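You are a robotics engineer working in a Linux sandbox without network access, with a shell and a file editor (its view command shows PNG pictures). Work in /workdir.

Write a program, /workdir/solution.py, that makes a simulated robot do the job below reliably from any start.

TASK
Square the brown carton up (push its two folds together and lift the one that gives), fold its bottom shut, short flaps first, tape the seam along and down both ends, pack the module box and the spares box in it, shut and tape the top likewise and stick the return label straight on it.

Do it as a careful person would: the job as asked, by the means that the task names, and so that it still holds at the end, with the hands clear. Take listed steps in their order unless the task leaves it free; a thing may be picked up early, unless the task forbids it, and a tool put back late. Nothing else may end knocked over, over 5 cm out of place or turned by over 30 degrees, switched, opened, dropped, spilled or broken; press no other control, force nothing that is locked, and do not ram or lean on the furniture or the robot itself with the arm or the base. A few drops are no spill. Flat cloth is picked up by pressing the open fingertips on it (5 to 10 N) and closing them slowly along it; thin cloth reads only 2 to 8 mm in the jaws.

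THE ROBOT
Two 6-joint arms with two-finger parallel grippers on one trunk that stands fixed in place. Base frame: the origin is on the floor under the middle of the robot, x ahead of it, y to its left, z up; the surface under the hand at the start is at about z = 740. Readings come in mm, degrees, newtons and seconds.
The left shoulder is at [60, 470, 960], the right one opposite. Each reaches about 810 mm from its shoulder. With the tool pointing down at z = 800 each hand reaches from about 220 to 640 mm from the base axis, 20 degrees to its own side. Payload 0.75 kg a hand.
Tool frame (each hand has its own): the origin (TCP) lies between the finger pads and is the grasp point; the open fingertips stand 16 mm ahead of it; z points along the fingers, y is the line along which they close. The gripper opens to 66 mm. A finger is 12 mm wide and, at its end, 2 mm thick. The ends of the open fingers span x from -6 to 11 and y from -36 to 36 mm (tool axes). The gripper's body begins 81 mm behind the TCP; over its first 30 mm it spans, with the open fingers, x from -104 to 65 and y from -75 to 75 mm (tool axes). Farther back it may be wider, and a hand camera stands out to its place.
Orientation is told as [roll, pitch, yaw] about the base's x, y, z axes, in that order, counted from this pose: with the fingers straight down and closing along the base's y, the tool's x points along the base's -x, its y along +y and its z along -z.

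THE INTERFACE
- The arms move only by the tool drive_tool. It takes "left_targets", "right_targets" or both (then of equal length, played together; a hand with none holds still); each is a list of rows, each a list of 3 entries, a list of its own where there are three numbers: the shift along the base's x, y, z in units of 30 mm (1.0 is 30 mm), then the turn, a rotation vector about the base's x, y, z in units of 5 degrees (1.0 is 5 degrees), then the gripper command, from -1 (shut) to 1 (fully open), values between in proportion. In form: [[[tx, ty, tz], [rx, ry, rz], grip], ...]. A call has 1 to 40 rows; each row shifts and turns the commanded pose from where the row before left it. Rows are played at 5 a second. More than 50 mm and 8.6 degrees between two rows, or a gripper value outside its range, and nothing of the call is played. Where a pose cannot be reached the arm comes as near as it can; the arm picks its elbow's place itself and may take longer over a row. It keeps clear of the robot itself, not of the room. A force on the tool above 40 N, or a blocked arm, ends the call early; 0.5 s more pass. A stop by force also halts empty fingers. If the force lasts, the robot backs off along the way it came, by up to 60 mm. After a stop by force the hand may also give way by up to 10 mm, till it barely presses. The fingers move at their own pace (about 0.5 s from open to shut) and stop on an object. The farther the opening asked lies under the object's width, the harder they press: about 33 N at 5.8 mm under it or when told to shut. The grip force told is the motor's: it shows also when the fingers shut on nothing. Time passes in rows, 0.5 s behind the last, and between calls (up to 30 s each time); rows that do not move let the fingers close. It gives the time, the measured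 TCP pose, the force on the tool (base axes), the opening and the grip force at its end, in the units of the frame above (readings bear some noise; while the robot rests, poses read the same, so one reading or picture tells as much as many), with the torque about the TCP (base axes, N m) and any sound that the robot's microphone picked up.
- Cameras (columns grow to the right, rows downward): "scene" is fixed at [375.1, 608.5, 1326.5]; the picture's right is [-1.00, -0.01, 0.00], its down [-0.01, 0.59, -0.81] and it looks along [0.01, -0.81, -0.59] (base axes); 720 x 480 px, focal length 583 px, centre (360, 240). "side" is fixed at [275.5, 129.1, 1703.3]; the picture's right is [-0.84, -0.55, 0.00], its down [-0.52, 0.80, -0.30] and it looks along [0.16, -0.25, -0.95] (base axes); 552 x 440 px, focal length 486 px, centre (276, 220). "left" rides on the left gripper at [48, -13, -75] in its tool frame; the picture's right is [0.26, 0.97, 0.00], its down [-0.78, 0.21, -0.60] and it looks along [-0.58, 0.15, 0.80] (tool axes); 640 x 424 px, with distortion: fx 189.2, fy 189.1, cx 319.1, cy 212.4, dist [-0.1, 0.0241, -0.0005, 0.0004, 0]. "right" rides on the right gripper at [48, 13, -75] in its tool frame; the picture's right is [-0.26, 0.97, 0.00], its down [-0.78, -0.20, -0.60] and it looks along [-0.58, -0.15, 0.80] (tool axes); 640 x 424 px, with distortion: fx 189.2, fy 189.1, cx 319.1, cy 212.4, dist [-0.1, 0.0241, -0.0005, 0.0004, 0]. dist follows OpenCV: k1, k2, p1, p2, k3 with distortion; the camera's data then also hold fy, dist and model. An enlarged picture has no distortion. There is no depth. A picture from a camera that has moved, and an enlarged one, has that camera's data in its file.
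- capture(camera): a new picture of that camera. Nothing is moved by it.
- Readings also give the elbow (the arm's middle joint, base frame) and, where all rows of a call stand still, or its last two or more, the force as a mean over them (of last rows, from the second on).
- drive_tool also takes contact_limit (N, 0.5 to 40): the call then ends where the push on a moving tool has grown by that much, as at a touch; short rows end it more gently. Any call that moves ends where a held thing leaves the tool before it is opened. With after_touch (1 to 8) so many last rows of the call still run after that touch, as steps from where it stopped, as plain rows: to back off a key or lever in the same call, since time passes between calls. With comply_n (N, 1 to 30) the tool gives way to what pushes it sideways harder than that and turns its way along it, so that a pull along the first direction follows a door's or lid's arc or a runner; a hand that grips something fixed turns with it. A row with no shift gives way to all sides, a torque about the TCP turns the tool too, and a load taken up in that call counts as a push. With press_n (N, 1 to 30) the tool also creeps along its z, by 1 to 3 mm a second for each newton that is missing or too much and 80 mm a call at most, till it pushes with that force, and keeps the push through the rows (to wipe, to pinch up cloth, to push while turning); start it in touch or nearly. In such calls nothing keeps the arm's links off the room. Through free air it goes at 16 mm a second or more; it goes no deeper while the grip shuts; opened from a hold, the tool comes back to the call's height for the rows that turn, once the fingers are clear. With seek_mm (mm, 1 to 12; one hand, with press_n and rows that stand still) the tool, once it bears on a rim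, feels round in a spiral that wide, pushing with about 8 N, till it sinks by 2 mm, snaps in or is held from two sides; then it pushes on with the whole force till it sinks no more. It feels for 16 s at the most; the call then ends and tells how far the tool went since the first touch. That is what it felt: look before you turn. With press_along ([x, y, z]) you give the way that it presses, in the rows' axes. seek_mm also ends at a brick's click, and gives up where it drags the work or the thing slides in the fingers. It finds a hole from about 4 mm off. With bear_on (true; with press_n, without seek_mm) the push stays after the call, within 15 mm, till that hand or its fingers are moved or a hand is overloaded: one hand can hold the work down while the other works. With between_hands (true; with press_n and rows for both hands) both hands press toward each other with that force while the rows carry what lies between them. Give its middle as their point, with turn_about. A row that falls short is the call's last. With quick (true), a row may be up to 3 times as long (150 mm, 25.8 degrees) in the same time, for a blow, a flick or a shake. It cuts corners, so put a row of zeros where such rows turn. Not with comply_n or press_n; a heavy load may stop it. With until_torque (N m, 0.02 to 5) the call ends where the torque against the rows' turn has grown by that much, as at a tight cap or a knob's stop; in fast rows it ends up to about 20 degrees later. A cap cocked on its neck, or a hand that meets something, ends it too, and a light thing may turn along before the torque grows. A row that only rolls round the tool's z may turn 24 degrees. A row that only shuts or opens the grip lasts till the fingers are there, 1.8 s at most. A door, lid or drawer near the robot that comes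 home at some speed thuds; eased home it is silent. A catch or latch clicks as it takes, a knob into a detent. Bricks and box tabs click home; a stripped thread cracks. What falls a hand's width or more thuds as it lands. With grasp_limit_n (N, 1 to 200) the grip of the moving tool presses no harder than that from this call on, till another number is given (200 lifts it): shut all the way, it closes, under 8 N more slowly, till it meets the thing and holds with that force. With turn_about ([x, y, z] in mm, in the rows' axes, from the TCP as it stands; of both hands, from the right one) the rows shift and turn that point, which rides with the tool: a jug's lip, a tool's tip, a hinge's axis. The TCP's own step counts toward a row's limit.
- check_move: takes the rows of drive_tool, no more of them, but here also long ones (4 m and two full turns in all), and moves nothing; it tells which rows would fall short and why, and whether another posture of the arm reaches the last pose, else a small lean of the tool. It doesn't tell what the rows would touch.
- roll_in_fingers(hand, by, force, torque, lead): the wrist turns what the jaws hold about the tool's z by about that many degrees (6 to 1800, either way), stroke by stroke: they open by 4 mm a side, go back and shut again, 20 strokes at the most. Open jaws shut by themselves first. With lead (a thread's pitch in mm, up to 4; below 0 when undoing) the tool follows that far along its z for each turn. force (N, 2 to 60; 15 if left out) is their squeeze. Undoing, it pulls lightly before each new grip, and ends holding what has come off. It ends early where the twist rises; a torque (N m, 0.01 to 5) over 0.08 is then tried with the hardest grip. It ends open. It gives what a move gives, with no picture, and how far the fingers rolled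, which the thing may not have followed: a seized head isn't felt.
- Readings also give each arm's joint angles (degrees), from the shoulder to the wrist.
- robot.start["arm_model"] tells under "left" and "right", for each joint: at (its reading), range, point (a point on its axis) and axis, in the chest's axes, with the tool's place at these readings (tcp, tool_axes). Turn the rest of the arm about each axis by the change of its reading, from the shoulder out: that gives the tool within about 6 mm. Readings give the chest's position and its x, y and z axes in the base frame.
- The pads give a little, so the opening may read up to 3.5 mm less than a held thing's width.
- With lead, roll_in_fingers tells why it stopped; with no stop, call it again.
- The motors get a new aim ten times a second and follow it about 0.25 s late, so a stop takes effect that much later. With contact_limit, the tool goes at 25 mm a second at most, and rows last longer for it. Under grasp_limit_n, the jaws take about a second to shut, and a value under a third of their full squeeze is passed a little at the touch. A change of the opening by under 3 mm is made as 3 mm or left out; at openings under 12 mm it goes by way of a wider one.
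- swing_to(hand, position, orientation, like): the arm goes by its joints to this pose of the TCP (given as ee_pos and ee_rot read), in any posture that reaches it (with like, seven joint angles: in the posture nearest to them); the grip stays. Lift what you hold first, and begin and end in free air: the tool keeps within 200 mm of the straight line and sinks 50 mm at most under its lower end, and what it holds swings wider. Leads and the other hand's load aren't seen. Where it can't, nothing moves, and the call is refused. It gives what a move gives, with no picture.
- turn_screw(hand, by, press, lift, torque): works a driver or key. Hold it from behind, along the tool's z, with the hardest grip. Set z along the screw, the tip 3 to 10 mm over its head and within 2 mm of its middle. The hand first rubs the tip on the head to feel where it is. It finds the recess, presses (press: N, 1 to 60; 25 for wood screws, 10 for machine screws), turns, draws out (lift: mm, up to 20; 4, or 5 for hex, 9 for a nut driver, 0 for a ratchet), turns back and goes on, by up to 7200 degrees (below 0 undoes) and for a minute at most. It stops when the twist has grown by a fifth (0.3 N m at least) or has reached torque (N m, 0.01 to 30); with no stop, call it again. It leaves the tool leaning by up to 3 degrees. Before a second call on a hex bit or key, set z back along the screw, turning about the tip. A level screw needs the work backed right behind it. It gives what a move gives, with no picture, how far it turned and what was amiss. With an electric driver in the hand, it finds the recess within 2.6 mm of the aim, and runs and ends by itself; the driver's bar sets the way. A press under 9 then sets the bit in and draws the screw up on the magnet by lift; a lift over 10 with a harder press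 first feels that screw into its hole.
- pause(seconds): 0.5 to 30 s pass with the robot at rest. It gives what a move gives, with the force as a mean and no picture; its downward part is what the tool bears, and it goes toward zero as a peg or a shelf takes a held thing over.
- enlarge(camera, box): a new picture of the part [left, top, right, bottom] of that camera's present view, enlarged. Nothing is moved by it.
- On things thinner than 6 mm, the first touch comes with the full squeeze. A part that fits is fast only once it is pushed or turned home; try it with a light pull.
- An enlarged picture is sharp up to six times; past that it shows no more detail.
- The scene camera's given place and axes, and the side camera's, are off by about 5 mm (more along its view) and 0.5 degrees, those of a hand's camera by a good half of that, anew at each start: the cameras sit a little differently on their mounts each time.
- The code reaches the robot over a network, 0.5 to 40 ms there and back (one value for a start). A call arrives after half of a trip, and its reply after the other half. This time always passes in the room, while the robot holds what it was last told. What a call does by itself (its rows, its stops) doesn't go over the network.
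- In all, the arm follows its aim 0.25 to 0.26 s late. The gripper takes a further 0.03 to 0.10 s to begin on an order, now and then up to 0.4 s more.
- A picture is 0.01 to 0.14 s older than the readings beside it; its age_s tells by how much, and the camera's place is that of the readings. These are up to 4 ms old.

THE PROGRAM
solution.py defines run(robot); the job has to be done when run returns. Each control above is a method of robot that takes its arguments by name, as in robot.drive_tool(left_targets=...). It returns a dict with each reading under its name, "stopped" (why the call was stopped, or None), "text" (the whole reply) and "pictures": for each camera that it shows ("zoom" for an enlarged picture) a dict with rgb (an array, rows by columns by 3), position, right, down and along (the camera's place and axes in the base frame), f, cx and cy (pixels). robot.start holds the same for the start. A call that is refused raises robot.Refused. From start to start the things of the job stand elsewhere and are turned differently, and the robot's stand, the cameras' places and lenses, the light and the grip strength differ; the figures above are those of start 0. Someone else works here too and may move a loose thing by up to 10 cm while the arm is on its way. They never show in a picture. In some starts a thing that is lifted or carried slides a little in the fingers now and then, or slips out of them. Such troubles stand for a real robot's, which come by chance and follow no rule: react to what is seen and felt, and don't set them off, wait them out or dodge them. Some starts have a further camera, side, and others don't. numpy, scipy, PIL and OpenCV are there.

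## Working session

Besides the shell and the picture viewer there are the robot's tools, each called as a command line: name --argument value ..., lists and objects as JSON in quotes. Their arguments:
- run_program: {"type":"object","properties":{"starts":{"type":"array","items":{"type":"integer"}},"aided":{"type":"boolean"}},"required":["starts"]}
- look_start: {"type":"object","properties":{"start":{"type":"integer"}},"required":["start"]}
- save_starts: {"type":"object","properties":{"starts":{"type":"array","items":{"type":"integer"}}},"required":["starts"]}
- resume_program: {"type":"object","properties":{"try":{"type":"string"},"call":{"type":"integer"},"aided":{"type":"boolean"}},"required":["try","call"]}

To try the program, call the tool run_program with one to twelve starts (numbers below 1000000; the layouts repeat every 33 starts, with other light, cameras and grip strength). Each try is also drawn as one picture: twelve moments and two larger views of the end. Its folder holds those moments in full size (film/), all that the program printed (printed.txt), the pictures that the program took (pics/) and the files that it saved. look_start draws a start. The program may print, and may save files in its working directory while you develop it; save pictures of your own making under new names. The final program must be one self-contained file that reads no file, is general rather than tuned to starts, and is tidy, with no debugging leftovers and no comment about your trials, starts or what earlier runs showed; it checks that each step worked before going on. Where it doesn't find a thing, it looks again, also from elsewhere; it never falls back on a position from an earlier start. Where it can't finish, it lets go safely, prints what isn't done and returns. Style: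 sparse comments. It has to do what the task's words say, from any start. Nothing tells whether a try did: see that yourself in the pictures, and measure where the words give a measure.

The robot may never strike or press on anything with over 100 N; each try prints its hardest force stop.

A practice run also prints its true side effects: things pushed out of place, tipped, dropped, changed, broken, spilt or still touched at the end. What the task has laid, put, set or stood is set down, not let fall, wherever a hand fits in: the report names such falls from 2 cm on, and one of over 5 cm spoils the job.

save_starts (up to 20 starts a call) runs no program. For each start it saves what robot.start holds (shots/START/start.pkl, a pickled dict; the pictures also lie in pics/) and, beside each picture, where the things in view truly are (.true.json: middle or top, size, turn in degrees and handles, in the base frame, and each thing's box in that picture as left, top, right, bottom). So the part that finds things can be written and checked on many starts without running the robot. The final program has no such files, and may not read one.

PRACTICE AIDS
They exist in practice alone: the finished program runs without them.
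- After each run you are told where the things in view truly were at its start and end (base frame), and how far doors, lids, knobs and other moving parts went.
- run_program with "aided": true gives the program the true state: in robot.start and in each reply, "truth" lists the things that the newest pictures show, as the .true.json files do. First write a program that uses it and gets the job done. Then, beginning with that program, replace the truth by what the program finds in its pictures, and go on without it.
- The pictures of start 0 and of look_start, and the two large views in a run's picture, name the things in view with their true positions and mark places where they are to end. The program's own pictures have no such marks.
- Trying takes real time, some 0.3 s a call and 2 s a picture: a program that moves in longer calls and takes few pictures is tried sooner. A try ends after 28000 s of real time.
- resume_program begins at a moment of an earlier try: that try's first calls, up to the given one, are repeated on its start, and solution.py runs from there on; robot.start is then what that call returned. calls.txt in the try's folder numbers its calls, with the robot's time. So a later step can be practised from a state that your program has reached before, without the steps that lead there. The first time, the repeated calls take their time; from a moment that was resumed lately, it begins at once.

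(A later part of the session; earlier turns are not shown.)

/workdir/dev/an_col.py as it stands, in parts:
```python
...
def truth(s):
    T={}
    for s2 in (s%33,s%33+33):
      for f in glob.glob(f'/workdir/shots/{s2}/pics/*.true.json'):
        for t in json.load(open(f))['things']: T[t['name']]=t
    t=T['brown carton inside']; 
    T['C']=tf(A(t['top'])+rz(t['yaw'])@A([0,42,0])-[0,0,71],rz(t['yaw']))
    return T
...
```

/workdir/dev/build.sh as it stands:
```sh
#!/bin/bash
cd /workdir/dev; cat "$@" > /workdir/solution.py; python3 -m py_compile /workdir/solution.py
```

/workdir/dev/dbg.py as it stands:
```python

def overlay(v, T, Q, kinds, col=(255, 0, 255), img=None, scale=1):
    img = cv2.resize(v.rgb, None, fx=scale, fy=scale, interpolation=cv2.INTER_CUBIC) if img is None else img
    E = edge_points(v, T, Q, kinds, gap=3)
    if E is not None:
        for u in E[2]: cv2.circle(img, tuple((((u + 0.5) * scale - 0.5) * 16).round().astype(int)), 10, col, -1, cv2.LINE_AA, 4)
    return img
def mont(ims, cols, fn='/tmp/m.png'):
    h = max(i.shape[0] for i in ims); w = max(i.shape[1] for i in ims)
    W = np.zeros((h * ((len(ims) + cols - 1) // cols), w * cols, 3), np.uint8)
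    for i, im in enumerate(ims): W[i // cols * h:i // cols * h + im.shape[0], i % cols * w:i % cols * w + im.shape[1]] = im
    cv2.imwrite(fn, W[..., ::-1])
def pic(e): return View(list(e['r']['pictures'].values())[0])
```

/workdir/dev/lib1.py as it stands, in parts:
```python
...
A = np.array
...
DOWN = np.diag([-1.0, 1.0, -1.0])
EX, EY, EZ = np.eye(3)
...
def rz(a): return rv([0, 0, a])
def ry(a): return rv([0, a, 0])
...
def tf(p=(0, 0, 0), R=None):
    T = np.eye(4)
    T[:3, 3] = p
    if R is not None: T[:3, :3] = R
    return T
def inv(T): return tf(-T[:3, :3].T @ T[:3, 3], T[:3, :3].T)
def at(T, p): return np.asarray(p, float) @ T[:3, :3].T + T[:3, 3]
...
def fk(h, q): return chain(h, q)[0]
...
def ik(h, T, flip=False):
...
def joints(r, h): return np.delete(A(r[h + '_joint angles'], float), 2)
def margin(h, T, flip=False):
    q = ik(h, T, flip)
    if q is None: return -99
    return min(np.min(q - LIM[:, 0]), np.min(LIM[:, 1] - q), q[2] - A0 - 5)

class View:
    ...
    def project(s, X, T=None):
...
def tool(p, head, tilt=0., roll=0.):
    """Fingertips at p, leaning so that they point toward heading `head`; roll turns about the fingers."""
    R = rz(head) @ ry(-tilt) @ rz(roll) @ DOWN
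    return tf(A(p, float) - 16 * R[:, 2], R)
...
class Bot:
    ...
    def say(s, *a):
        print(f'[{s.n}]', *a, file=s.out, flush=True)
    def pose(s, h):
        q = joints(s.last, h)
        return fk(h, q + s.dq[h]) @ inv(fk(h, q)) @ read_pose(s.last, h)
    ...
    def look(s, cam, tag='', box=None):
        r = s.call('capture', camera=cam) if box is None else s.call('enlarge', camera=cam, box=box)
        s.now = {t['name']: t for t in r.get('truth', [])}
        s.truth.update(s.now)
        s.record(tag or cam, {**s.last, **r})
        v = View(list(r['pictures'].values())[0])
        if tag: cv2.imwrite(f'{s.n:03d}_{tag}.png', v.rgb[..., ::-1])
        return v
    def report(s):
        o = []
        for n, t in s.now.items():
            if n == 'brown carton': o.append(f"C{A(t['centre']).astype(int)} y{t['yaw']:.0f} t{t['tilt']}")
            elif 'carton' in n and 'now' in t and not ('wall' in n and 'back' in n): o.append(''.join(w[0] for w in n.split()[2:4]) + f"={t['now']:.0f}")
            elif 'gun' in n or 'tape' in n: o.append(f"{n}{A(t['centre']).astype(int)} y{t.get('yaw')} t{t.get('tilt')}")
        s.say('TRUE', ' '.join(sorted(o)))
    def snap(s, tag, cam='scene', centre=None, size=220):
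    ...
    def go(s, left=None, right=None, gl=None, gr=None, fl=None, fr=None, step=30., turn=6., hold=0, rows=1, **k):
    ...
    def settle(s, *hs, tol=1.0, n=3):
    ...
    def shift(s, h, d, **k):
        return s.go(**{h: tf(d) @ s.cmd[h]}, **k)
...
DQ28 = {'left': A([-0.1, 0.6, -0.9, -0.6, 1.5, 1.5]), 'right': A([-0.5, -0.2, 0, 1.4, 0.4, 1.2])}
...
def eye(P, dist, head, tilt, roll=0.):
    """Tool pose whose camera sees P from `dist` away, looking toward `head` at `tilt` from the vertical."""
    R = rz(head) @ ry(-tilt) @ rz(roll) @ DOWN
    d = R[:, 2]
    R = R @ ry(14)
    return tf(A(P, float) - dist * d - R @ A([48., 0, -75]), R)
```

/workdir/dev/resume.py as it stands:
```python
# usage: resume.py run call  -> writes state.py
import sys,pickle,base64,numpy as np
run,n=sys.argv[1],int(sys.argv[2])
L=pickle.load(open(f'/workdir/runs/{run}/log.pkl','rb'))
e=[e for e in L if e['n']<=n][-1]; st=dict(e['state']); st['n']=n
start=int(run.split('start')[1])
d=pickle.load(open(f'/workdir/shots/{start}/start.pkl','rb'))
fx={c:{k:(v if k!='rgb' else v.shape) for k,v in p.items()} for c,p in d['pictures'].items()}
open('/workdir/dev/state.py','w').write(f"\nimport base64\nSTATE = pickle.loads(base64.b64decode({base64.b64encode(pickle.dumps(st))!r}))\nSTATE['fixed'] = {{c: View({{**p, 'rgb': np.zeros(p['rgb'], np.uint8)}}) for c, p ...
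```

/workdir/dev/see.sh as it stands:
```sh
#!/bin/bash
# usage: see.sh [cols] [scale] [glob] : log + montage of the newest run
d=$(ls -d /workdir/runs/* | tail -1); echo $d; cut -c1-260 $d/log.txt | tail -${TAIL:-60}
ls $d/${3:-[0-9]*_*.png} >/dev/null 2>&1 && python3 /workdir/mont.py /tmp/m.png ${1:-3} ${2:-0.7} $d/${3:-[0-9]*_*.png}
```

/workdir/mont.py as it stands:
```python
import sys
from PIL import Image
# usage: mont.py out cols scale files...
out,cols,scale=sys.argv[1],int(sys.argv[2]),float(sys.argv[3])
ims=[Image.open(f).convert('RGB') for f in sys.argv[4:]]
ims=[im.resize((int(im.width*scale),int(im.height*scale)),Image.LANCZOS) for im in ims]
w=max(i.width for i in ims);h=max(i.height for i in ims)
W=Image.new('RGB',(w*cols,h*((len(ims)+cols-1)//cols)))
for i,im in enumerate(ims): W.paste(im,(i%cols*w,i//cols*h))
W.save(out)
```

View /tmp/m.png

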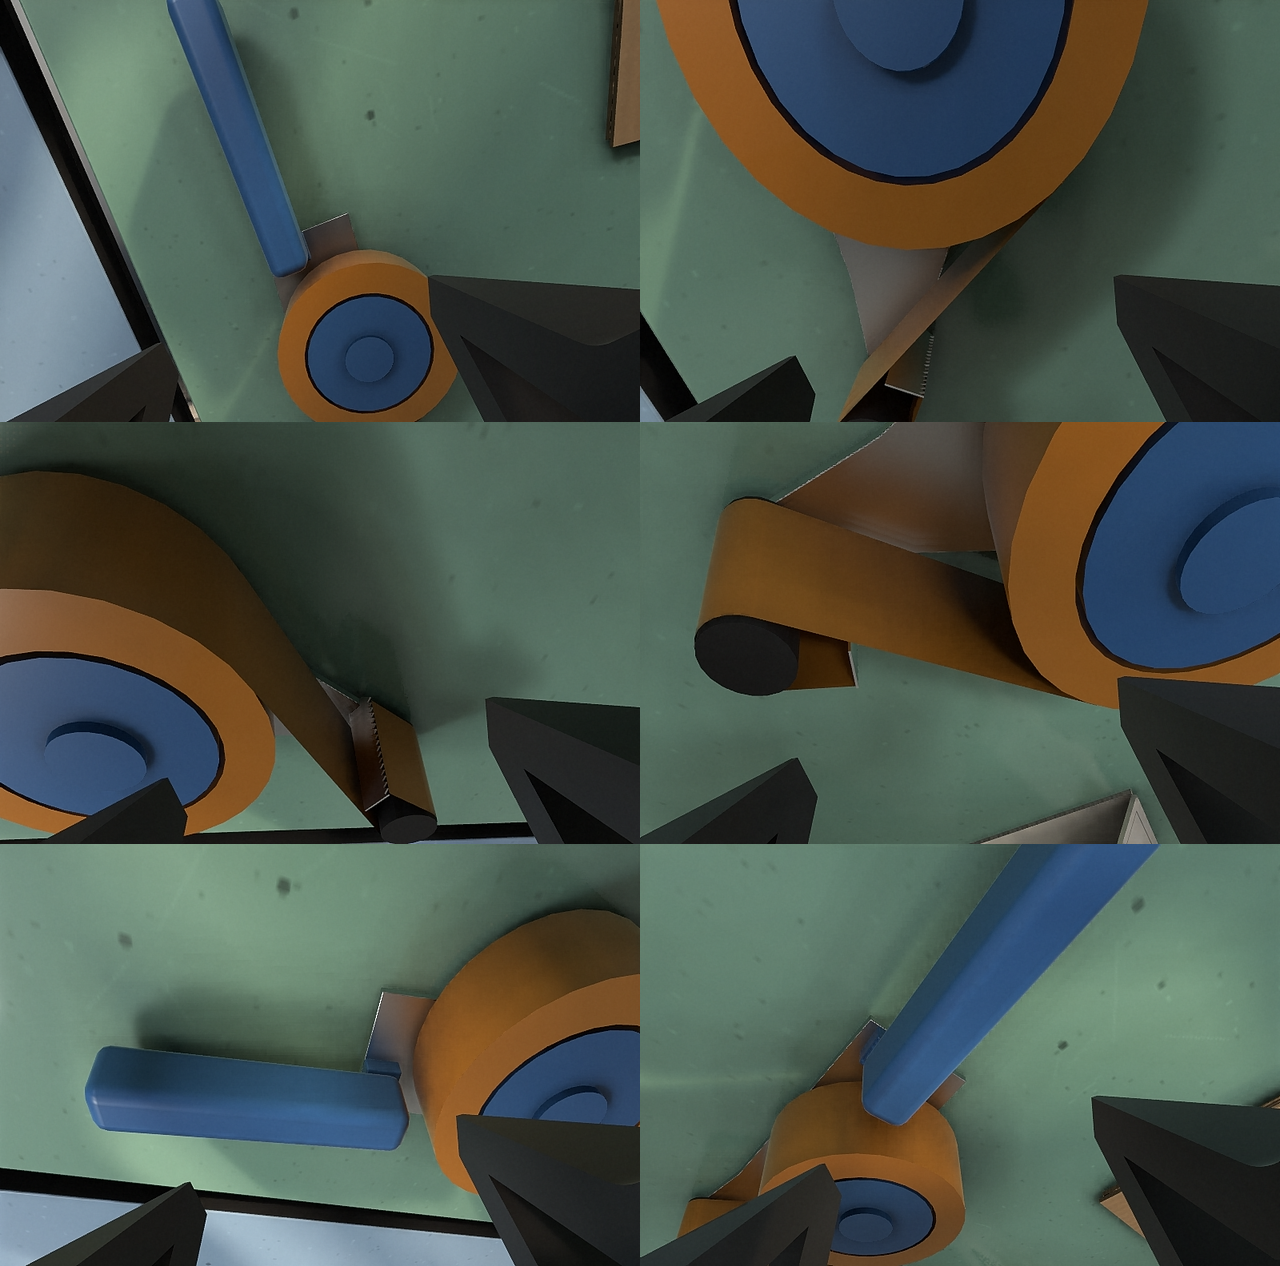

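```bash
cd /workdir/dev; cat > rect.py <<'EOF'
exec(open('/workdir/dev/lib1.py').read())
exec(open('/workdir/dev/dbg.py').read())
def cam(e, h, dq=DQ28):
    v = pic(e); q = joints(e['r'], h)
    v.T = fk(h, q + dq[h]) @ inv(fk(h, q)) @ v.T
    return v
def ortho(v, G, xr, yr, z, s=4, step=10):
    X, Y = np.meshgrid(np.arange(xr[0], xr[1], 1 / s), np.arange(yr[1], yr[0], -1 / s))
    uv = v.project(at(G, np.stack([X, Y, np.full_like(X, z)], -1))).astype(np.float32)
    im = cv2.remap(v.rgb, uv[..., 0], uv[..., 1], cv2.INTER_CUBIC); im = (255 * (im / 255.) ** 0.7).astype(np.uint8)
    for x in range(int(np.ceil(xr[0] / step)) * step, xr[1], step):
        for y in range(int(np.ceil(yr[0] / step)) * step, yr[1], step):
            cv2.circle(im, (int((x - xr[0]) * s), int((yr[1] - y) * s)), 1, (255, 255, 0), -1)
        if x % (2 * step) == 0: cv2.putText(im, str(x), (int((x - xr[0]) * s) - 10, 12), 0, 0.4, (255, 255, 255))
    for y in range(int(np.ceil(yr[0] / step)) * step, yr[1], step): cv2.putText(im, str(y), (0, int((yr[1] - y) * s) + 4), 0, 0.4, (255, 255, 255))
    return im
EOF
cat > /tmp/a.py <<'EOF'
exec(open('/workdir/dev/rect.py').read())
L=[e for e in pickle.load(open('/workdir/runs/022_start28/log.pkl','rb')) if e['tag']=='g']
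G=tf([513,-564,769],rz(6))
V=[cam(e,'right') for e in L]
mont([ortho(V[3],G,(20,180),(-70,50),24),ortho(V[2],G,(20,180),(-70,50),24),ortho(V[0],G,(-170,150),(-90,150),15,2),ortho(V[0],G,(-170,150),(-90,150),24,2),ortho(V[4],G,(-170,-10),(-80,40),15),ortho(V[1],G,(20,180),(-50,70),24)],2)
EOF
python3 /tmp/a.py
```

```text
(no output)
```

View /tmp/m.png

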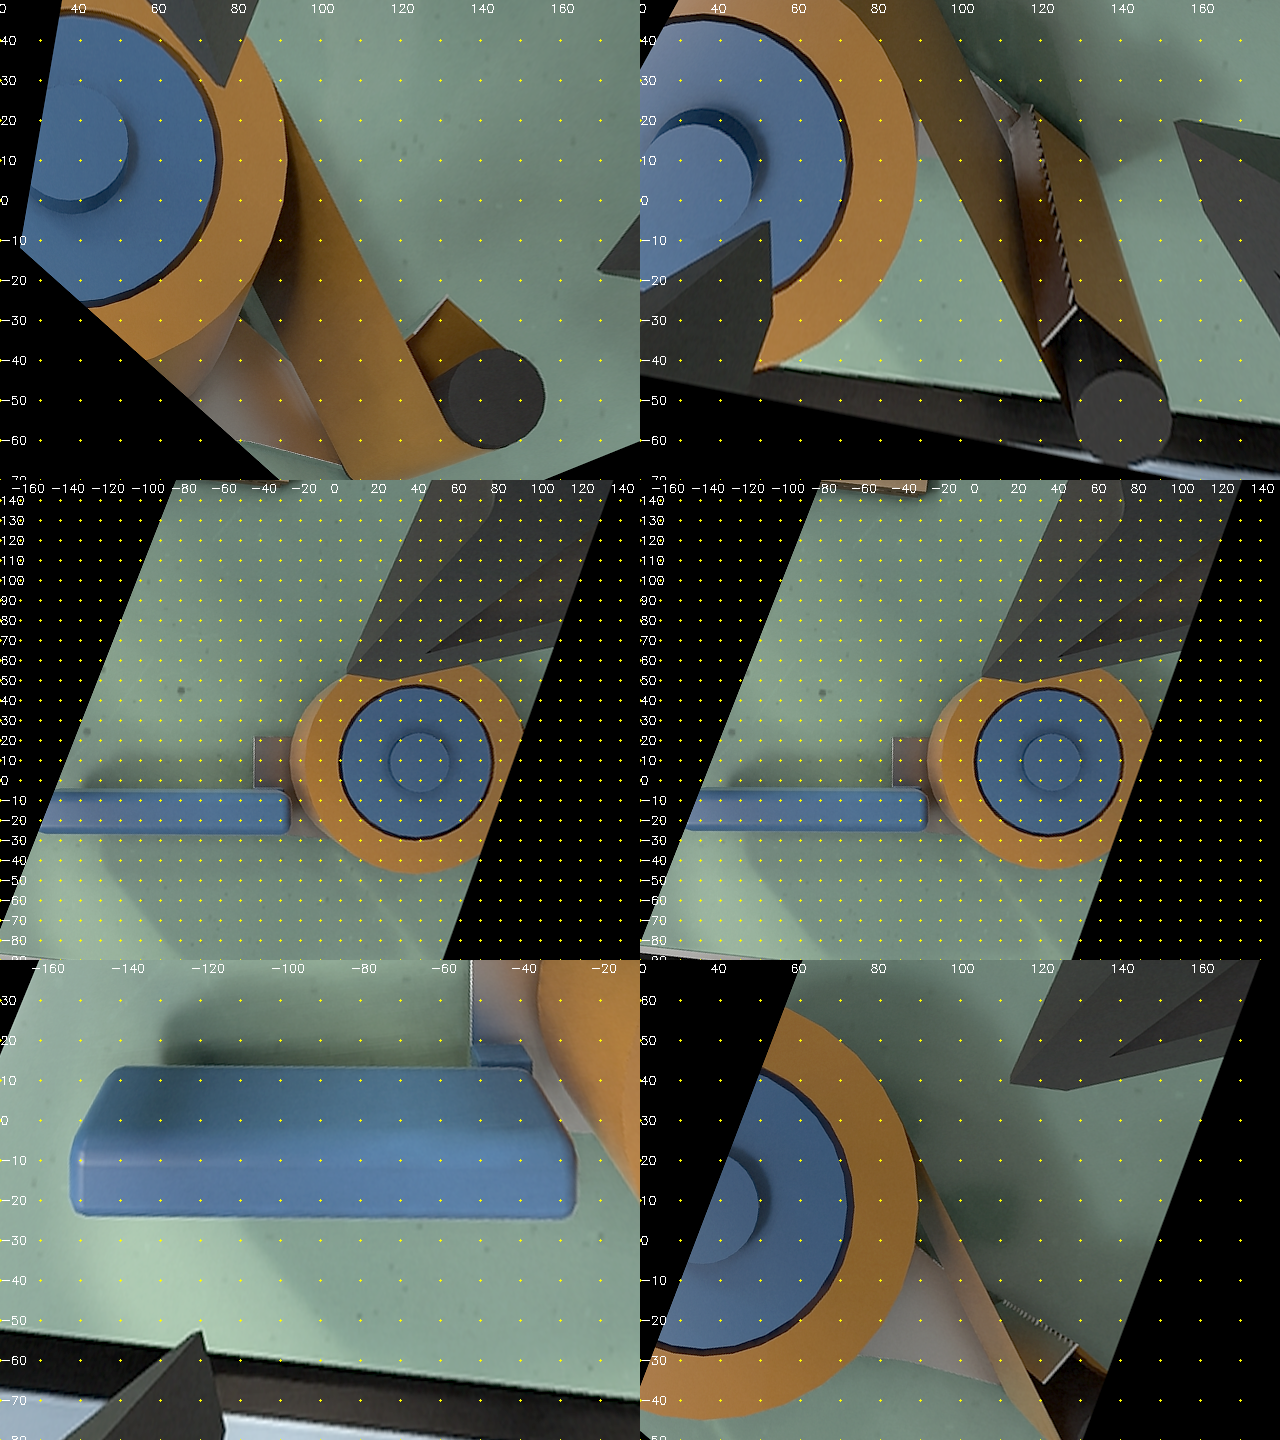

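```bash
cd /workdir/dev; cat > t_g.py <<'EOF'

def gun_true(b):
    t = b.truth['blue tape gun']; return t
def main(b):
    G = tf([513, -564, 769], rz(6))
    b.go(left=tool([330, 250, 980], -20))
    T = G @ tf([-45, -16, -6], DOWN)
    b.go(right=[tf([0, 0, 120]) @ T, tf([0, 0, 45]) @ T], gr=0.6)
    b.settle('right')
    b.go(right=T, step=10, hold=1); b.settle('right')
    b.look('right', 'g')
    b.go(gr=-1, hold=4)
    b.look('right', 'g'); b.report()
    b.shift('right', [0, 0, 30], step=6, hold=2)
    b.look('right', 'g'); b.report(); b.say(b.last['right_moment'], b.last['right_grip_force'])
    b.shift('right', [0, 0, 120], step=15, hold=3)
    b.look('right', 'g'); b.report(); b.say(b.last['right_moment'], gun_true(b))
    b.shift('right', [0, 0, -20], step=15, hold=3)
    b.say(b.last['right_moment'])
    b.snap('g', 'scene')
    b.snap('g', 'side')
EOF
./build.sh lib1.py t_g.py
```

```text
(no output)
```

run_program --starts '[28]' --aided true

```text
start 28: the program ran to its end; ended at 20 s after 18 calls; force stops 0; side effects: rc gun is still touched; rc gun does not stay where it was left; picture: runs/023_start28/film.png
truly, at the start (base frame, mm): brown carton middle [359.0, -160.0, 742.0], turned -90.0 degrees; module box middle [288.0, 29.0, 755.0], turned 1.0 degrees; brown carton inside top [317.0, -160.0, 813.0], turned -90.0 degrees; spares box middle [296.0, 159.0, 756.0], turned -97.0 degrees; return label middle [446.0, 105.0, 815.0], turned -68.0 degrees; label feeder middle [477.0, 117.0, 777.0], turned -68.0 degrees; brown carton back wall middle [358.0, -300.0, 751.0], turned to 178.0 degrees (shut 90.0, open 0.0); brown carton left wall middle [359.0, -130.0, 748.0], turned to 2.0 degrees (shut 90.0, open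 0.0); brown carton back bottom flap middle [274.0, -300.0, 751.0], turned to 0.0 degrees (shut 90.0, open 0.0); brown carton back top flap middle [442.0, -301.0, 751.0], turned to 0.0 degrees (shut 90.0, open 0.0); brown carton right wall middle [358.0, -330.0, 744.0], turned to 2.0 degrees (shut 90.0, open 0.0); brown carton front bottom flap middle [275.0, -160.0, 742.0], turned to 0.0 degrees (shut 90.0, open 0.0); brown carton left bottom flap middle [279.0, -130.0, 748.0], turned to 0.0 degrees (shut 90.0, open 0.0); power socket middle [325.0, 310.0, 749.0], turned 3.0 degrees; guide pin middle [390.0, 310.0, 753.0], turned -87.0 degrees; brown carton front top flap middle [443.0, -161.0, 742.0], turned to 0.0 degrees (shut 90.0, open 0.0)
truly, at the end (base frame, mm): brown carton middle [359.0, -160.0, 742.0], turned -90.0 degrees; module box middle [288.0, 29.0, 755.0], turned 1.0 degrees; brown carton inside top [317.0, -160.0, 813.0], turned -90.0 degrees; spares box middle [296.0, 159.0, 756.0], turned -97.0 degrees; return label middle [446.0, 105.0, 815.0], turned -68.0 degrees; blue tape gun middle [515.0, -565.0, 869.0], turned 6.0 degrees; power socket middle [325.0, 310.0, 749.0], turned 3.0 degrees; guide pin middle [390.0, 310.0, 753.0], turned -87.0 degrees; capacitor middle [320.0, 365.0, 753.0], turned -95.0 degrees; magnet foot middle [385.0, 365.0, 750.0], turned -88.0 degrees; guide pin middle [450.0, 310.0, 753.0], turned -95.0 degrees; magnet foot middle [445.0, 365.0, 750.0], turned -86.0 degrees; label feeder middle [477.0, 117.0, 777.0], turned -68.0 degrees; brown carton right top flap middle [438.0, -331.0, 744.0], turned to -0.0 degrees (shut 90.0, open 0.0); capacitor middle [320.0, 425.0, 753.0], turned -92.0 degrees; magnet foot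 middle [385.0, 425.0, 750.0], turned -89.0 degrees
truly, parts that move: brown carton back wall turns from 90 (shut) to 0 (open) degrees: 178 at the start, 178 to 178 on the way, 178 at the end; brown carton left wall turns from 90 (shut) to 0 (open) degrees: 2 at the start, 2 to 2 on the way, 2 at the end; brown carton back bottom flap turns from 90 (shut) to 0 (open) degrees: 0 at the start, 0 to 0 on the way, 0 at the end; brown carton back top flap turns from 90 (shut) to 0 (open) degrees: 0 at the start, 0 to 0 on the way, 0 at the end; brown carton right wall turns from 90 (shut) to 0 (open) degrees: 2 at the start, 2 to 2 on the way, 2 at the end; brown carton front bottom flap turns from 90 (shut) to 0 (open) degrees: 0 at the start, 0 to 0 on the way, 0 at the end; brown carton left bottom flap turns from 90 (shut) to 0 (open) degrees: 0 at the start, 0 to 0 on the way, 0 at the end; brown carton front top flap turns from 90 (shut) to 0 (open) degrees: 0 at the start, 0 to 0 on the way, 0 at the end
```

```bash
cd /workdir/dev; sed -i 's/^            elif .gun. in n or/            elif "gun" in n or/' lib1.py; ./see.sh 3 0.7 '*_g.png' | sed 's/ bb=.* rw=[0-9]*//'
```

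```text
/workdir/runs/023_start28
[1] l [329 248 979] e[-1 -2 -1] 0d F[ 9 -7 2] w66.0
[2] r [ 469 -585 791] e[-1 -0 -1] 0d F[3 0 3] w53.0
[3] r [ 469 -584 791] e[-1 0 -1] 0d F[-10  2  2] w53.0
[4] r [ 470 -585 792] e[ 0 -0 -0] 0d F[-10  2  1] w53.0
[5] r [ 471 -584 748] e[1 1 1] 0d F[ 2 -1 4] w53.0
[6] r [ 470 -584 745] e[-0 1 -2] 0d F[-2 0 4] w53.0
[7] r [ 468 -584 745] e[-2 0 -2] 0d F[ 3 -1 -2] w53.0
[8] r [ 469 -586 745] e[-1 -1 -2] 0d F[ 5 -2 -2] w53.0
[10] r [ 469 -586 746] e[-1 -1 -1] 0d F[ 2 -0 -0] w21.8
[11] TRUE C[ 359 -160  742] y-90 t0 blue tape gun[ 513 -564  769] y6.0 t0 bt=0 rt=-0 rw=2
[12] r [ 465 -585 769] e[-5 -0 -8] 2d F[ 0 -1 -12] w21.8
[13] TRUE C[ 359 -160  742] y-90 t0 blue tape gun[ 512 -564  786] y6.0 t7 bt=0 rt=-0 rw=2
[13] [-0.19, -0.08, 0.04] 27.0
[14] r [ 469 -586 889] e[-1 -2 -8] 1d F[ 3 -1 -11] w21.8
[15] TRUE C[ 359 -160  742] y-90 t0 blue tape gun[ 515 -565  881] y6.0 t36 rt=-0
[15] [-0.21, 0.06, 0.03] {'name': 'blue tape gun', 'centre': [515.0, -565.0, 881.0], 'size': [307.0, 125.0, 58.0], 'yaw': 6.0, 'tilt': 36, 'foot_top_z': [767.0, 996.0], 'handles': [[442.0, -590.0, 936.0]]}
[16] r [ 470 -586 876] e[-0 -2 -1] 1d F[ 1 -1 1] w21.8
[16] [-0.13, 0.53, 0.01]
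[17] TRUE C[ 359 -160  742] y-90 t0 blue tape gun[ 515 -565  869] y6.0 t35 rt=-0
[18] TRUE C[ 359 -160  742] y-90 t0 blue tape gun[ 515 -565  869] y6.0 t35 rt=-0
```

View /tmp/m.png

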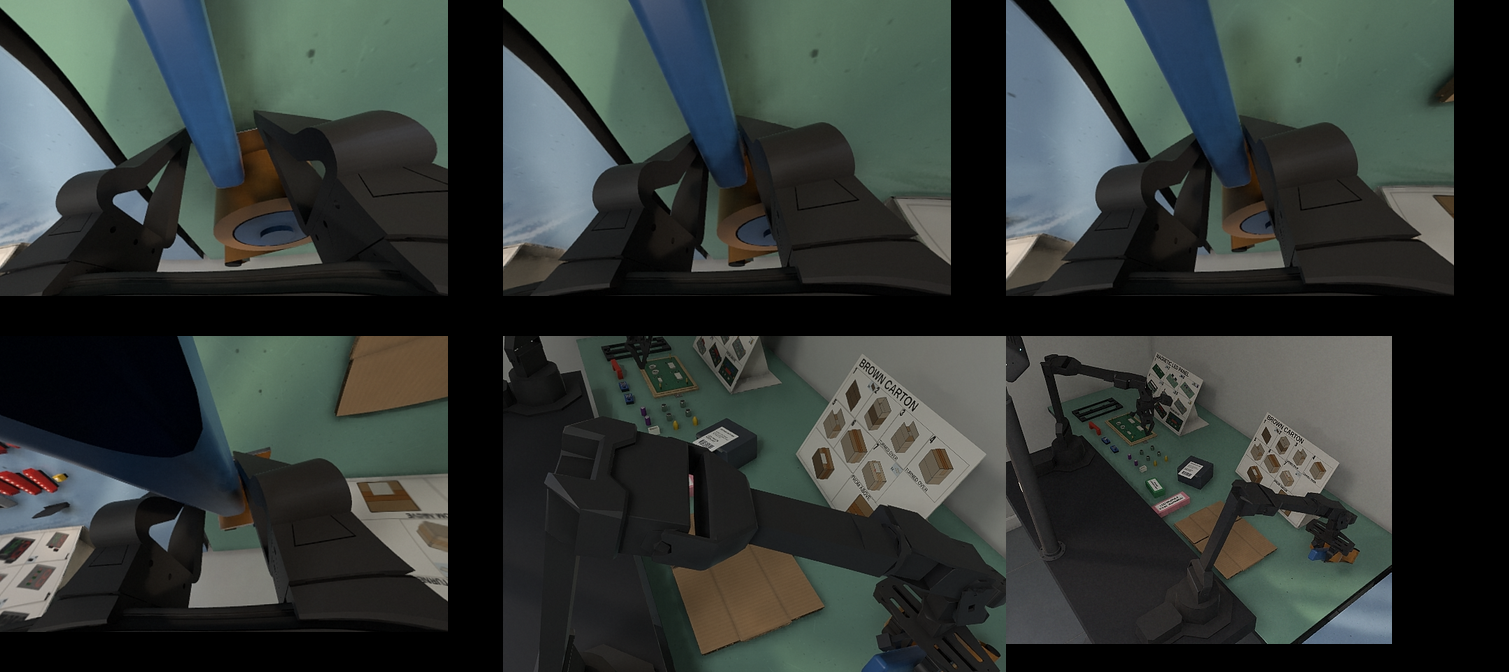

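```bash
cd /workdir/dev; cat > gun0.py <<'EOF'

ROLLER = A([141.5, -51, 0])
def gun_pose(p, head, lean):
    R = rz(head) @ ry(-lean) @ np.column_stack([-EZ, -EX, EY * 0 + np.cross(-EZ, -EX)])
    return tf(A(p, float) - R @ ROLLER, R)
def gun_in_hand(b):
    t = b.truth['blue tape gun']; Ti = inv(b.pose('right'))
    c, h = at(Ti, t['centre']), at(Ti, t['handles'][0])
    a = np.degrees(np.arctan2(c[2] - h[2], -(c[0] - h[0])))
    G = tf(c, ry(a) @ DOWN)
    b.say('in hand', round(a, 1), at(inv(G), [0, 0, 0]).round(0), 'handle miss', (at(G, [-93, -16, 0]) - h).round(1))
    return G
def pick_gun(b, G):
    T = G @ tf([-44, -16, -3], ry(-33) @ DOWN)
    b.go(right=[tf([0, 0, 120]) @ T, tf([-10, 0, 45]) @ T], gr=0.5)
    b.settle('right')
    b.go(right=T, step=10, hold=1); b.settle('right')
    b.go(gr=-1, hold=4)
    b.load['right'] = (4.5, at(inv(T) @ G, [30, 0, 0]))
    b.shift('right', [0, 0, 150], step=15, hold=2)
    b.look('right', 'g'); b.report()
    return gun_in_hand(b)
EOF
cat > t_g.py <<'EOF'

def main(b):
    G = tf([513, -564, 769], rz(6))
    b.go(left=tool([330, 250, 980], -20))
    H = pick_gun(b, G)
    Tg = lambda p, lean: gun_pose(p, 90, lean) @ inv(H)
    for T in (Tg([360, -350, 830], 0), Tg([360, -350, 765], 40), Tg([360, -150, 765], 10)): b.say(ik('right', T), margin('right', T))
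    T = Tg([360, -330, 830], 10)
    b.go(right=[tf([0, 0, 60]) @ b.cmd['right'], T], left=eye([360, -300, 830], 330, -100, 65), turn=5)
    b.look('left', 'g'); b.report(); gun_in_hand(b)
    b.snap('g', 'side'); gun_in_hand(b)
EOF
./build.sh lib1.py gun0.py t_g.py
```

```text
(no output)
```

run_program --starts '[28]' --aided true

```text
start 28: the program ran to its end; ended at 29 s after 16 calls; force stops 0; side effects: rc gun is still touched; picture: runs/024_start28/film.png
truly, at the start (base frame, mm): brown carton middle [359.0, -160.0, 742.0], turned -90.0 degrees; module box middle [288.0, 29.0, 755.0], turned 1.0 degrees; brown carton inside top [317.0, -160.0, 813.0], turned -90.0 degrees; spares box middle [296.0, 159.0, 756.0], turned -97.0 degrees; return label middle [446.0, 105.0, 815.0], turned -68.0 degrees; label feeder middle [477.0, 117.0, 777.0], turned -68.0 degrees; brown carton back wall middle [358.0, -300.0, 751.0], turned to 178.0 degrees (shut 90.0, open 0.0); brown carton left wall middle [359.0, -130.0, 748.0], turned to 2.0 degrees (shut 90.0, open 0.0); brown carton back bottom flap middle [274.0, -300.0, 751.0], turned to 0.0 degrees (shut 90.0, open 0.0); brown carton back top flap middle [442.0, -301.0, 751.0], turned to 0.0 degrees (shut 90.0, open 0.0); brown carton right wall middle [358.0, -330.0, 744.0], turned to 2.0 degrees (shut 90.0, open 0.0); brown carton front bottom flap middle [275.0, -160.0, 742.0], turned to 0.0 degrees (shut 90.0, open 0.0); brown carton left bottom flap middle [279.0, -130.0, 748.0], turned to 0.0 degrees (shut 90.0, open 0.0); power socket middle [325.0, 310.0, 749.0], turned 3.0 degrees; guide pin middle [390.0, 310.0, 753.0], turned -87.0 degrees; brown carton front top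 flap middle [443.0, -161.0, 742.0], turned to 0.0 degrees (shut 90.0, open 0.0)
truly, at the end (base frame, mm): module box middle [288.0, 29.0, 755.0], turned 1.0 degrees; brown carton inside top [317.0, -160.0, 813.0], turned -90.0 degrees; spares box middle [296.0, 159.0, 756.0], turned -97.0 degrees; return label middle [446.0, 105.0, 815.0], turned -68.0 degrees; blue tape gun middle [360.0, -407.0, 964.0], turned 90.0 degrees; brown carton left wall middle [359.0, -130.0, 748.0], turned to 2.0 degrees (shut 90.0, open 0.0); brown carton left top flap middle [439.0, -131.0, 748.0], turned to 0.0 degrees (shut 90.0, open 0.0); brown carton front top flap middle [443.0, -161.0, 742.0], turned to 0.0 degrees (shut 90.0, open 0.0); brown carton left bottom flap middle [279.0, -130.0, 748.0], turned to 0.0 degrees (shut 90.0, open 0.0); brown carton front bottom flap middle [275.0, -160.0, 742.0], turned to 0.0 degrees (shut 90.0, open 0.0); brown carton right wall middle [358.0, -330.0, 744.0], turned to 2.0 degrees (shut 90.0, open 0.0); brown carton back wall middle [358.0, -300.0, 751.0], turned to 178.0 degrees (shut 90.0, open 0.0); brown carton right top flap middle [438.0, -331.0, 744.0], turned to -0.0 degrees (shut 90.0, open 0.0); brown carton back top flap middle [442.0, -301.0, 751.0], turned to 0.0 degrees (shut 90.0, open 0.0); brown carton right bottom flap middle [278.0, -330.0, 744.0], turned to -0.0 degrees (shut 90.0, open 0.0); brown carton back bottom flap middle [274.0, -300.0, 751.0], turned to 0.0 degrees (shut 90.0, open 0.0)
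truly, parts that move: brown carton back wall turns from 90 (shut) to 0 (open) degrees: 178 at the start, 178 to 178 on the way, 178 at the end; brown carton left wall turns from 90 (shut) to 0 (open) degrees: 2 at the start, 2 to 2 on the way, 2 at the end; brown carton back bottom flap turns from 90 (shut) to 0 (open) degrees: 0 at the start, 0 to 0 on the way, 0 at the end; brown carton back top flap turns from 90 (shut) to 0 (open) degrees: 0 at the start, 0 to 0 on the way, 0 at the end; brown carton right wall turns from 90 (shut) to 0 (open) degrees: 2 at the start, 2 to 2 on the way, 2 at the end; brown carton front bottom flap turns from 90 (shut) to 0 (open) degrees: 0 at the start, 0 to 0 on the way, 0 at the end; brown carton left bottom flap turns from 90 (shut) to 0 (open) degrees: 0 at the start, 0 to 0 on the way, 0 at the end; brown carton front top flap turns from 90 (shut) to 0 (open) degrees: 0 at the start, 0 to 0 on the way, 0 at the end
```

```bash
cd /workdir/dev; ./see.sh 3 0.8 '*_g.png' | sed 's/ bb=.* rw=[0-9]*//'
```

```text
/workdir/runs/024_start28
[1] l [330 248 978] e[-0 -2 -2] 0d F[ 9 -7 1] w66.0
[2] r [ 467 -582 796] e[-2 1 -2] 0d F[2 0 3] w50.0
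[3] r [ 468 -584 795] e[-1 0 -2] 0d F[-7 3 3] w50.0
[4] r [ 469 -584 796] e[-1 -1 -2] 0d F[ 0 -0 -4] w50.0
[5] r [ 471 -583 797] e[ 2 0 -0] 0d F[ 2 -2 -6] w50.0
[6] r [ 481 -585 754] e[ 1 -1 2] 1d F[-6 1 5] w50.0
[7] r [ 481 -582 754] e[2 1 1] 1d F[-6 4 3] w50.0
[8] r [ 481 -583 753] e[1 1 0] 0d F[ 1 -1 3] w50.0
[9] r [ 479 -585 752] e[-0 -1 -1] 0d F[2 0 1] w50.0
[10] r [ 479 -585 752] e[-1 -1 -1] 0d F[3 0 1] w22.0
[11] r [ 480 -586 900] e[ 1 -3 -3] 1d F[ 2 -1 -12] w22.0
[12] TRUE C[ 359 -160  742] y-90 t0 blue tape gun[ 516 -566  914] y6.0 t5 rt=-0
[12] in hand 36.9 [-46. -17.  -4.] handle miss [-0.4  1.8  0.3]
[12] [  30.73946834  -32.92930849  143.78255729  -52.34269034   31.10658028 -112.39896032] 34.21744270621588
[12] [-35.83070695   1.67842117 157.02756757 106.23112762  54.42919077  69.47363703] 20.972432433762833
[12] [ 58.24543391  -1.9025443  133.67021588 -80.82734603  39.32408319 -53.42293161] 44.3297841181236
[13] l [ 394 -106 951] e[-1 -1 1] 1d F[-8 10 -1] w66.0 | r [ 430 -493 982] e[ 1 -1 1] 0d F[ 9 -2 -4] w22.0
[14] l [ 394 -106 951] e[-1 -1 1] 1d F[-8 7 0] w66.0 | r [ 377 -396 1000] e[ 0 -1 1] 1d F[10 2 -3] w22.0
[15] TRUE
[15] in hand 36.8 [-43. -18.  -4.] handle miss [-0.3  1.3  0.2]
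[16] TRUE
[16] in hand 36.8 [-43. -18.  -4.] handle miss [-0.3  1.3  0.2]
```

View /tmp/m.png

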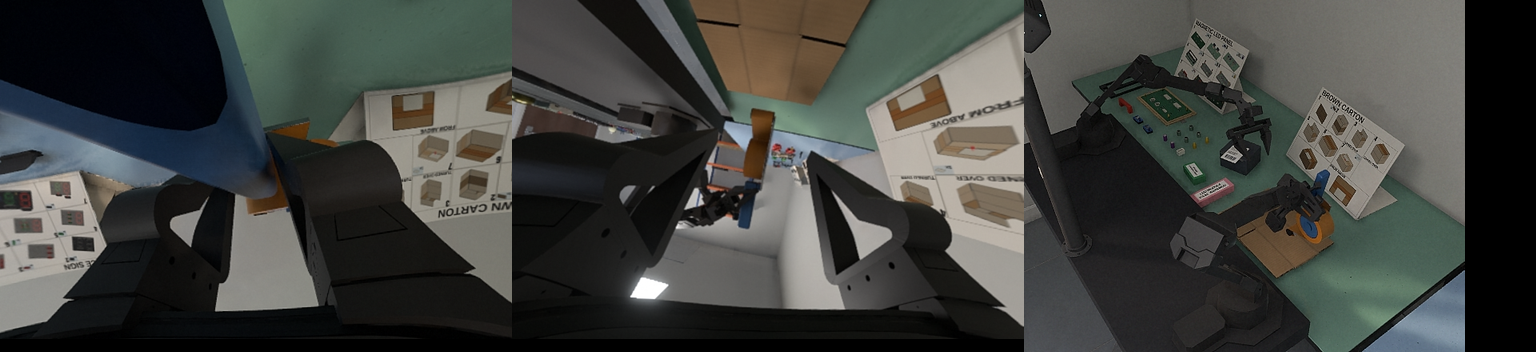

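```bash
cd /workdir/dev; cat > t_g2.py <<'EOF'

def main(b):
    b.look('left'); H = gun_in_hand(b)
    Tg = lambda y, z, lean: gun_pose([360, y, z], 90, lean) @ inv(H)
    def see(y):
        b.snap('g', 'side', centre=[360, y, 790], size=130); gun_in_hand(b); b.say('M', b.last['right_moment'], [n for n in b.now if 'carton' not in n])
    b.go(left=[tool([360, -80, 900], -70, 20, 0), tool([360, -80, 770], -70, 20, 0)], gl=1)
    b.go(left=tool([360, -80, 748], -70, 20, 0), fl=[0, 0, -10], step=5)
    b.go(right=Tg(-350, 790, 10)); b.settle('right')
    b.go(right=Tg(-350, 765, 10), step=5); see(-350)
    b.go(fr=[0, 0, -6], rows=3, hold=1); see(-350)
    b.go(right=Tg(-320, 765, 10), step=5); see(-330)
    b.go(right=Tg(-260, 765, 10), step=10); see(-300)
    b.go(right=Tg(-230, 795, 10), fr=[0, 0, 0], step=10); see(-280)
    b.go(right=[Tg(-220, 795, a) for a in (20, 30, 40)], step=10); see(-280)
    b.go(right=[Tg(-215, 795, a) for a in (45, 50, 55, 60)], step=10); see(-280)
EOF
python3 resume.py 024_start28 16; ./build.sh lib1.py state.py gun0.py t_g2.py
```

```text
(no output)
```

resume_program --try "024_start28" --call 16 --aided true

```text
start 28: the program ran to its end; ended at 49 s after 21 calls; force stops 0; side effects: rc carton left is still touched; rc gun is still touched; picture: runs/025_start28/film.png
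truly, at the start (base frame, mm): brown carton middle [359.0, -160.0, 742.0], turned -90.0 degrees; module box middle [288.0, 29.0, 755.0], turned 1.0 degrees; brown carton inside top [317.0, -160.0, 813.0], turned -90.0 degrees; spares box middle [296.0, 159.0, 756.0], turned -97.0 degrees; return label middle [446.0, 105.0, 815.0], turned -68.0 degrees; label feeder middle [477.0, 117.0, 777.0], turned -68.0 degrees; brown carton back wall middle [358.0, -300.0, 751.0], turned to 178.0 degrees (shut 90.0, open 0.0); brown carton left wall middle [359.0, -130.0, 748.0], turned to 2.0 degrees (shut 90.0, open 0.0); brown carton back bottom flap middle [274.0, -300.0, 751.0], turned to 0.0 degrees (shut 90.0, open 0.0); brown carton back top flap middle [442.0, -301.0, 751.0], turned to 0.0 degrees (shut 90.0, open 0.0); brown carton right wall middle [358.0, -330.0, 744.0], turned to 2.0 degrees (shut 90.0, open 0.0); brown carton front bottom flap middle [275.0, -160.0, 742.0], turned to 0.0 degrees (shut 90.0, open 0.0); brown carton left bottom flap middle [279.0, -130.0, 748.0], turned to 0.0 degrees (shut 90.0, open 0.0); power socket middle [325.0, 310.0, 749.0], turned 3.0 degrees; guide pin middle [390.0, 310.0, 753.0], turned -87.0 degrees; brown carton front top flap middle [443.0, -161.0, 742.0], turned to 0.0 degrees (shut 90.0, open 0.0)
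truly, at the end (base frame, mm): module box middle [288.0, 29.0, 755.0], turned 1.0 degrees; brown carton inside top [318.0, -162.0, 813.0], turned -90.0 degrees; spares box middle [296.0, 159.0, 756.0], turned -97.0 degrees; return label middle [446.0, 105.0, 815.0], turned -68.0 degrees; brown carton left wall middle [360.0, -132.0, 748.0], turned to 2.0 degrees (shut 90.0, open 0.0); blue tape gun middle [359.0, -338.0, 885.0], turned 89.0 degrees; brown carton left bottom flap middle [280.0, -131.0, 748.0], turned to 0.0 degrees (shut 90.0, open 0.0); brown carton left top flap middle [440.0, -133.0, 748.0], turned to 0.0 degrees (shut 90.0, open 0.0); brown carton front bottom flap middle [276.0, -161.0, 742.0], turned to 0.1 degrees (shut 90.0, open 0.0); brown carton front top flap middle [444.0, -163.0, 742.0], turned to 0.0 degrees (shut 90.0, open 0.0); brown carton back wall middle [359.0, -302.0, 751.0], turned to 178.0 degrees (shut 90.0, open 0.0); brown carton right wall middle [358.0, -332.0, 744.0], turned to 2.0 degrees (shut 90.0, open 0.0); brown carton right top flap middle [438.0, -333.0, 744.0], turned to -0.0 degrees (shut 90.0, open 0.0); brown carton back top flap middle [442.0, -303.0, 751.0], turned to 0.0 degrees (shut 90.0, open 0.0); brown carton right bottom flap middle [278.0, -331.0, 744.0], turned to -0.0 degrees (shut 90.0, open 0.0); brown carton back bottom flap middle [275.0, -301.0, 751.0], turned to 0.0 degrees (shut 90.0, open 0.0)
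truly, parts that move: brown carton back wall turns from 90 (shut) to 0 (open) degrees: 178 at the start, 178 to 178 on the way, 178 at the end; brown carton left wall turns from 90 (shut) to 0 (open) degrees: 2 at the start, 2 to 2.1 on the way, 2 at the end; brown carton back bottom flap turns from 90 (shut) to 0 (open) degrees: 0 at the start, 0 to 0 on the way, 0 at the end; brown carton back top flap turns from 90 (shut) to 0 (open) degrees: 0 at the start, 0 to 0 on the way, 0 at the end; brown carton right wall turns from 90 (shut) to 0 (open) degrees: 2 at the start, 2 to 2 on the way, 2 at the end; brown carton front bottom flap turns from 90 (shut) to 0 (open) degrees: 0 at the start, 0 to 0.1 on the way, 0.1 at the end; brown carton left bottom flap turns from 90 (shut) to 0 (open) degrees: 0 at the start, 0 to 0 on the way, 0 at the end; brown carton front top flap turns from 90 (shut) to 0 (open) degrees: 0 at the start, 0 to 0 on the way, 0 at the end
```

```bash
cd /workdir/dev; ./see.sh 3 0.9 '*_g.png' | sed 's/ bb=.* rw=[0-9]*//'
```

```text
/workdir/runs/025_start28
[17] in hand 36.8 [-43. -18.  -4.] handle miss [-0.3  1.2  0.3]
[18] l [359 -81 771] e[-1 -1 1] 1d F[ 0 -2 3] w66.0
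[19] l [356 -76 748] e[-4 4 0] 1d F[-1 5 21] w66.0
[20] r [ 378 -414 957] e[ 1 -1 0] 1d F[0 2 1] w22.0
[21] r [ 378 -415 956] e[ 1 -2 -0] 1d F[ 8 1 -1] w22.0
[22] r [ 377 -412 958] e[-0 1 2] 1d F[ 8 -1 -2] w22.0
[23] r [ 376 -414 955] e[-1 -1 -2] 1d F[-7 -3 -6] w22.0
[24] r [ 376 -415 932] e[-1 -2 1] 1d F[ 1 -2 1] w22.0
[25] TRUE blue tape gun[ 360 -427  896] y90.0 t90 bt=0 fb=0 ft=0 lb=0 lt=0 lw=2 rb=-0 rt=-0 rw=2
[25] in hand 37.2 [-43. -18.  -4.] handle miss [-1.2  1.1  0.9]
[25] M [0.21, 0.16, 0.13] ['module box', 'spares box', 'return label', 'blue tape gun', 'label feeder']
[26] r [ 375 -415 930] e[-2 -2 -2] 1d F[ 3 -1 4] w22.0
[27] TRUE blue tape gun[ 358 -426  894] y89.0 t90 bt=0 fb=0 ft=0 lb=0 lt=0 lw=2 rb=-0 rt=-0 rw=2
[27] in hand 37.2 [-43. -17.  -4.] handle miss [-0.5  0.3  0.4]
[27] M [0.44, -0.12, -0.09] ['module box', 'spares box', 'return label', 'blue tape gun', 'label feeder']
[28] r [ 375 -385 929] e[-3 -1 -2] 2d F[-3 -5 1] w22.0
[29] TRUE
[29] in hand 37.1 [-43. -17.  -4.] handle miss [-0.5  0.1  0.4]
[29] M [0.48, 0.09, 0.21] ['module box', 'spares box', 'return label', 'blue tape gun']
[30] r [ 375 -325 931] e[-2 -1 -1] 1d F[-3 -6 2] w22.0
[31] TRUE
[31] in hand 37.5 [-44. -18.  -4.] handle miss [-0.4  1.   0.3]
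[31] M [0.45, 0.13, 0.28] ['module box', 'spares box', 'return label', 'blue tape gun']
[32] r [ 375 -294 959] e[-2 -1 -3] 1d F[ 2  0 -10] w22.0
[33] TRUE C[ 360 -162  742] y-90 t0
[33] in hand 37.2 [-43. -17.  -5.] handle miss [-0.4  1.   0.3]
[33] M [0.16, -0.02, 0.23] ['module box', 'spares box', 'return label', 'blue tape gun', 'label feeder']
[34] r [ 376 -340 924] e[-1 18 17] 9d F[0 2 4] w22.0 right hand out of reach, approached as far as the arm can: row 9 (row 9: joint 4 at its end (1 is at the shoulder); short by 10.0 mm and 3.0 degrees)
[35] TRUE
[35] in hand 37.4 [-44. -17.  -4.] handle miss [-1.   0.1  0.8]
[35] M [-0.15, 0.28, -0.02] ['module box', 'spares box', 'return label', 'blue tape gun']
[36] r [ 375 -341 923] e[-2 42 69] 28d F[ 1 -1 1] w22.0 right hand out of reach, approached as far as the arm can: row 1 (row 1: joint 4 at its end (1 is at the shoulder); short by 6.0 mm and 2.0 degrees)
[37] TRUE
[37] in hand 37.0 [-43. -17.  -4.] handle miss [-0.9  1.   0.7]
[37] M [-0.16, 0.16, 0.06] ['module box', 'spares box', 'return label', 'blue tape gun']
```

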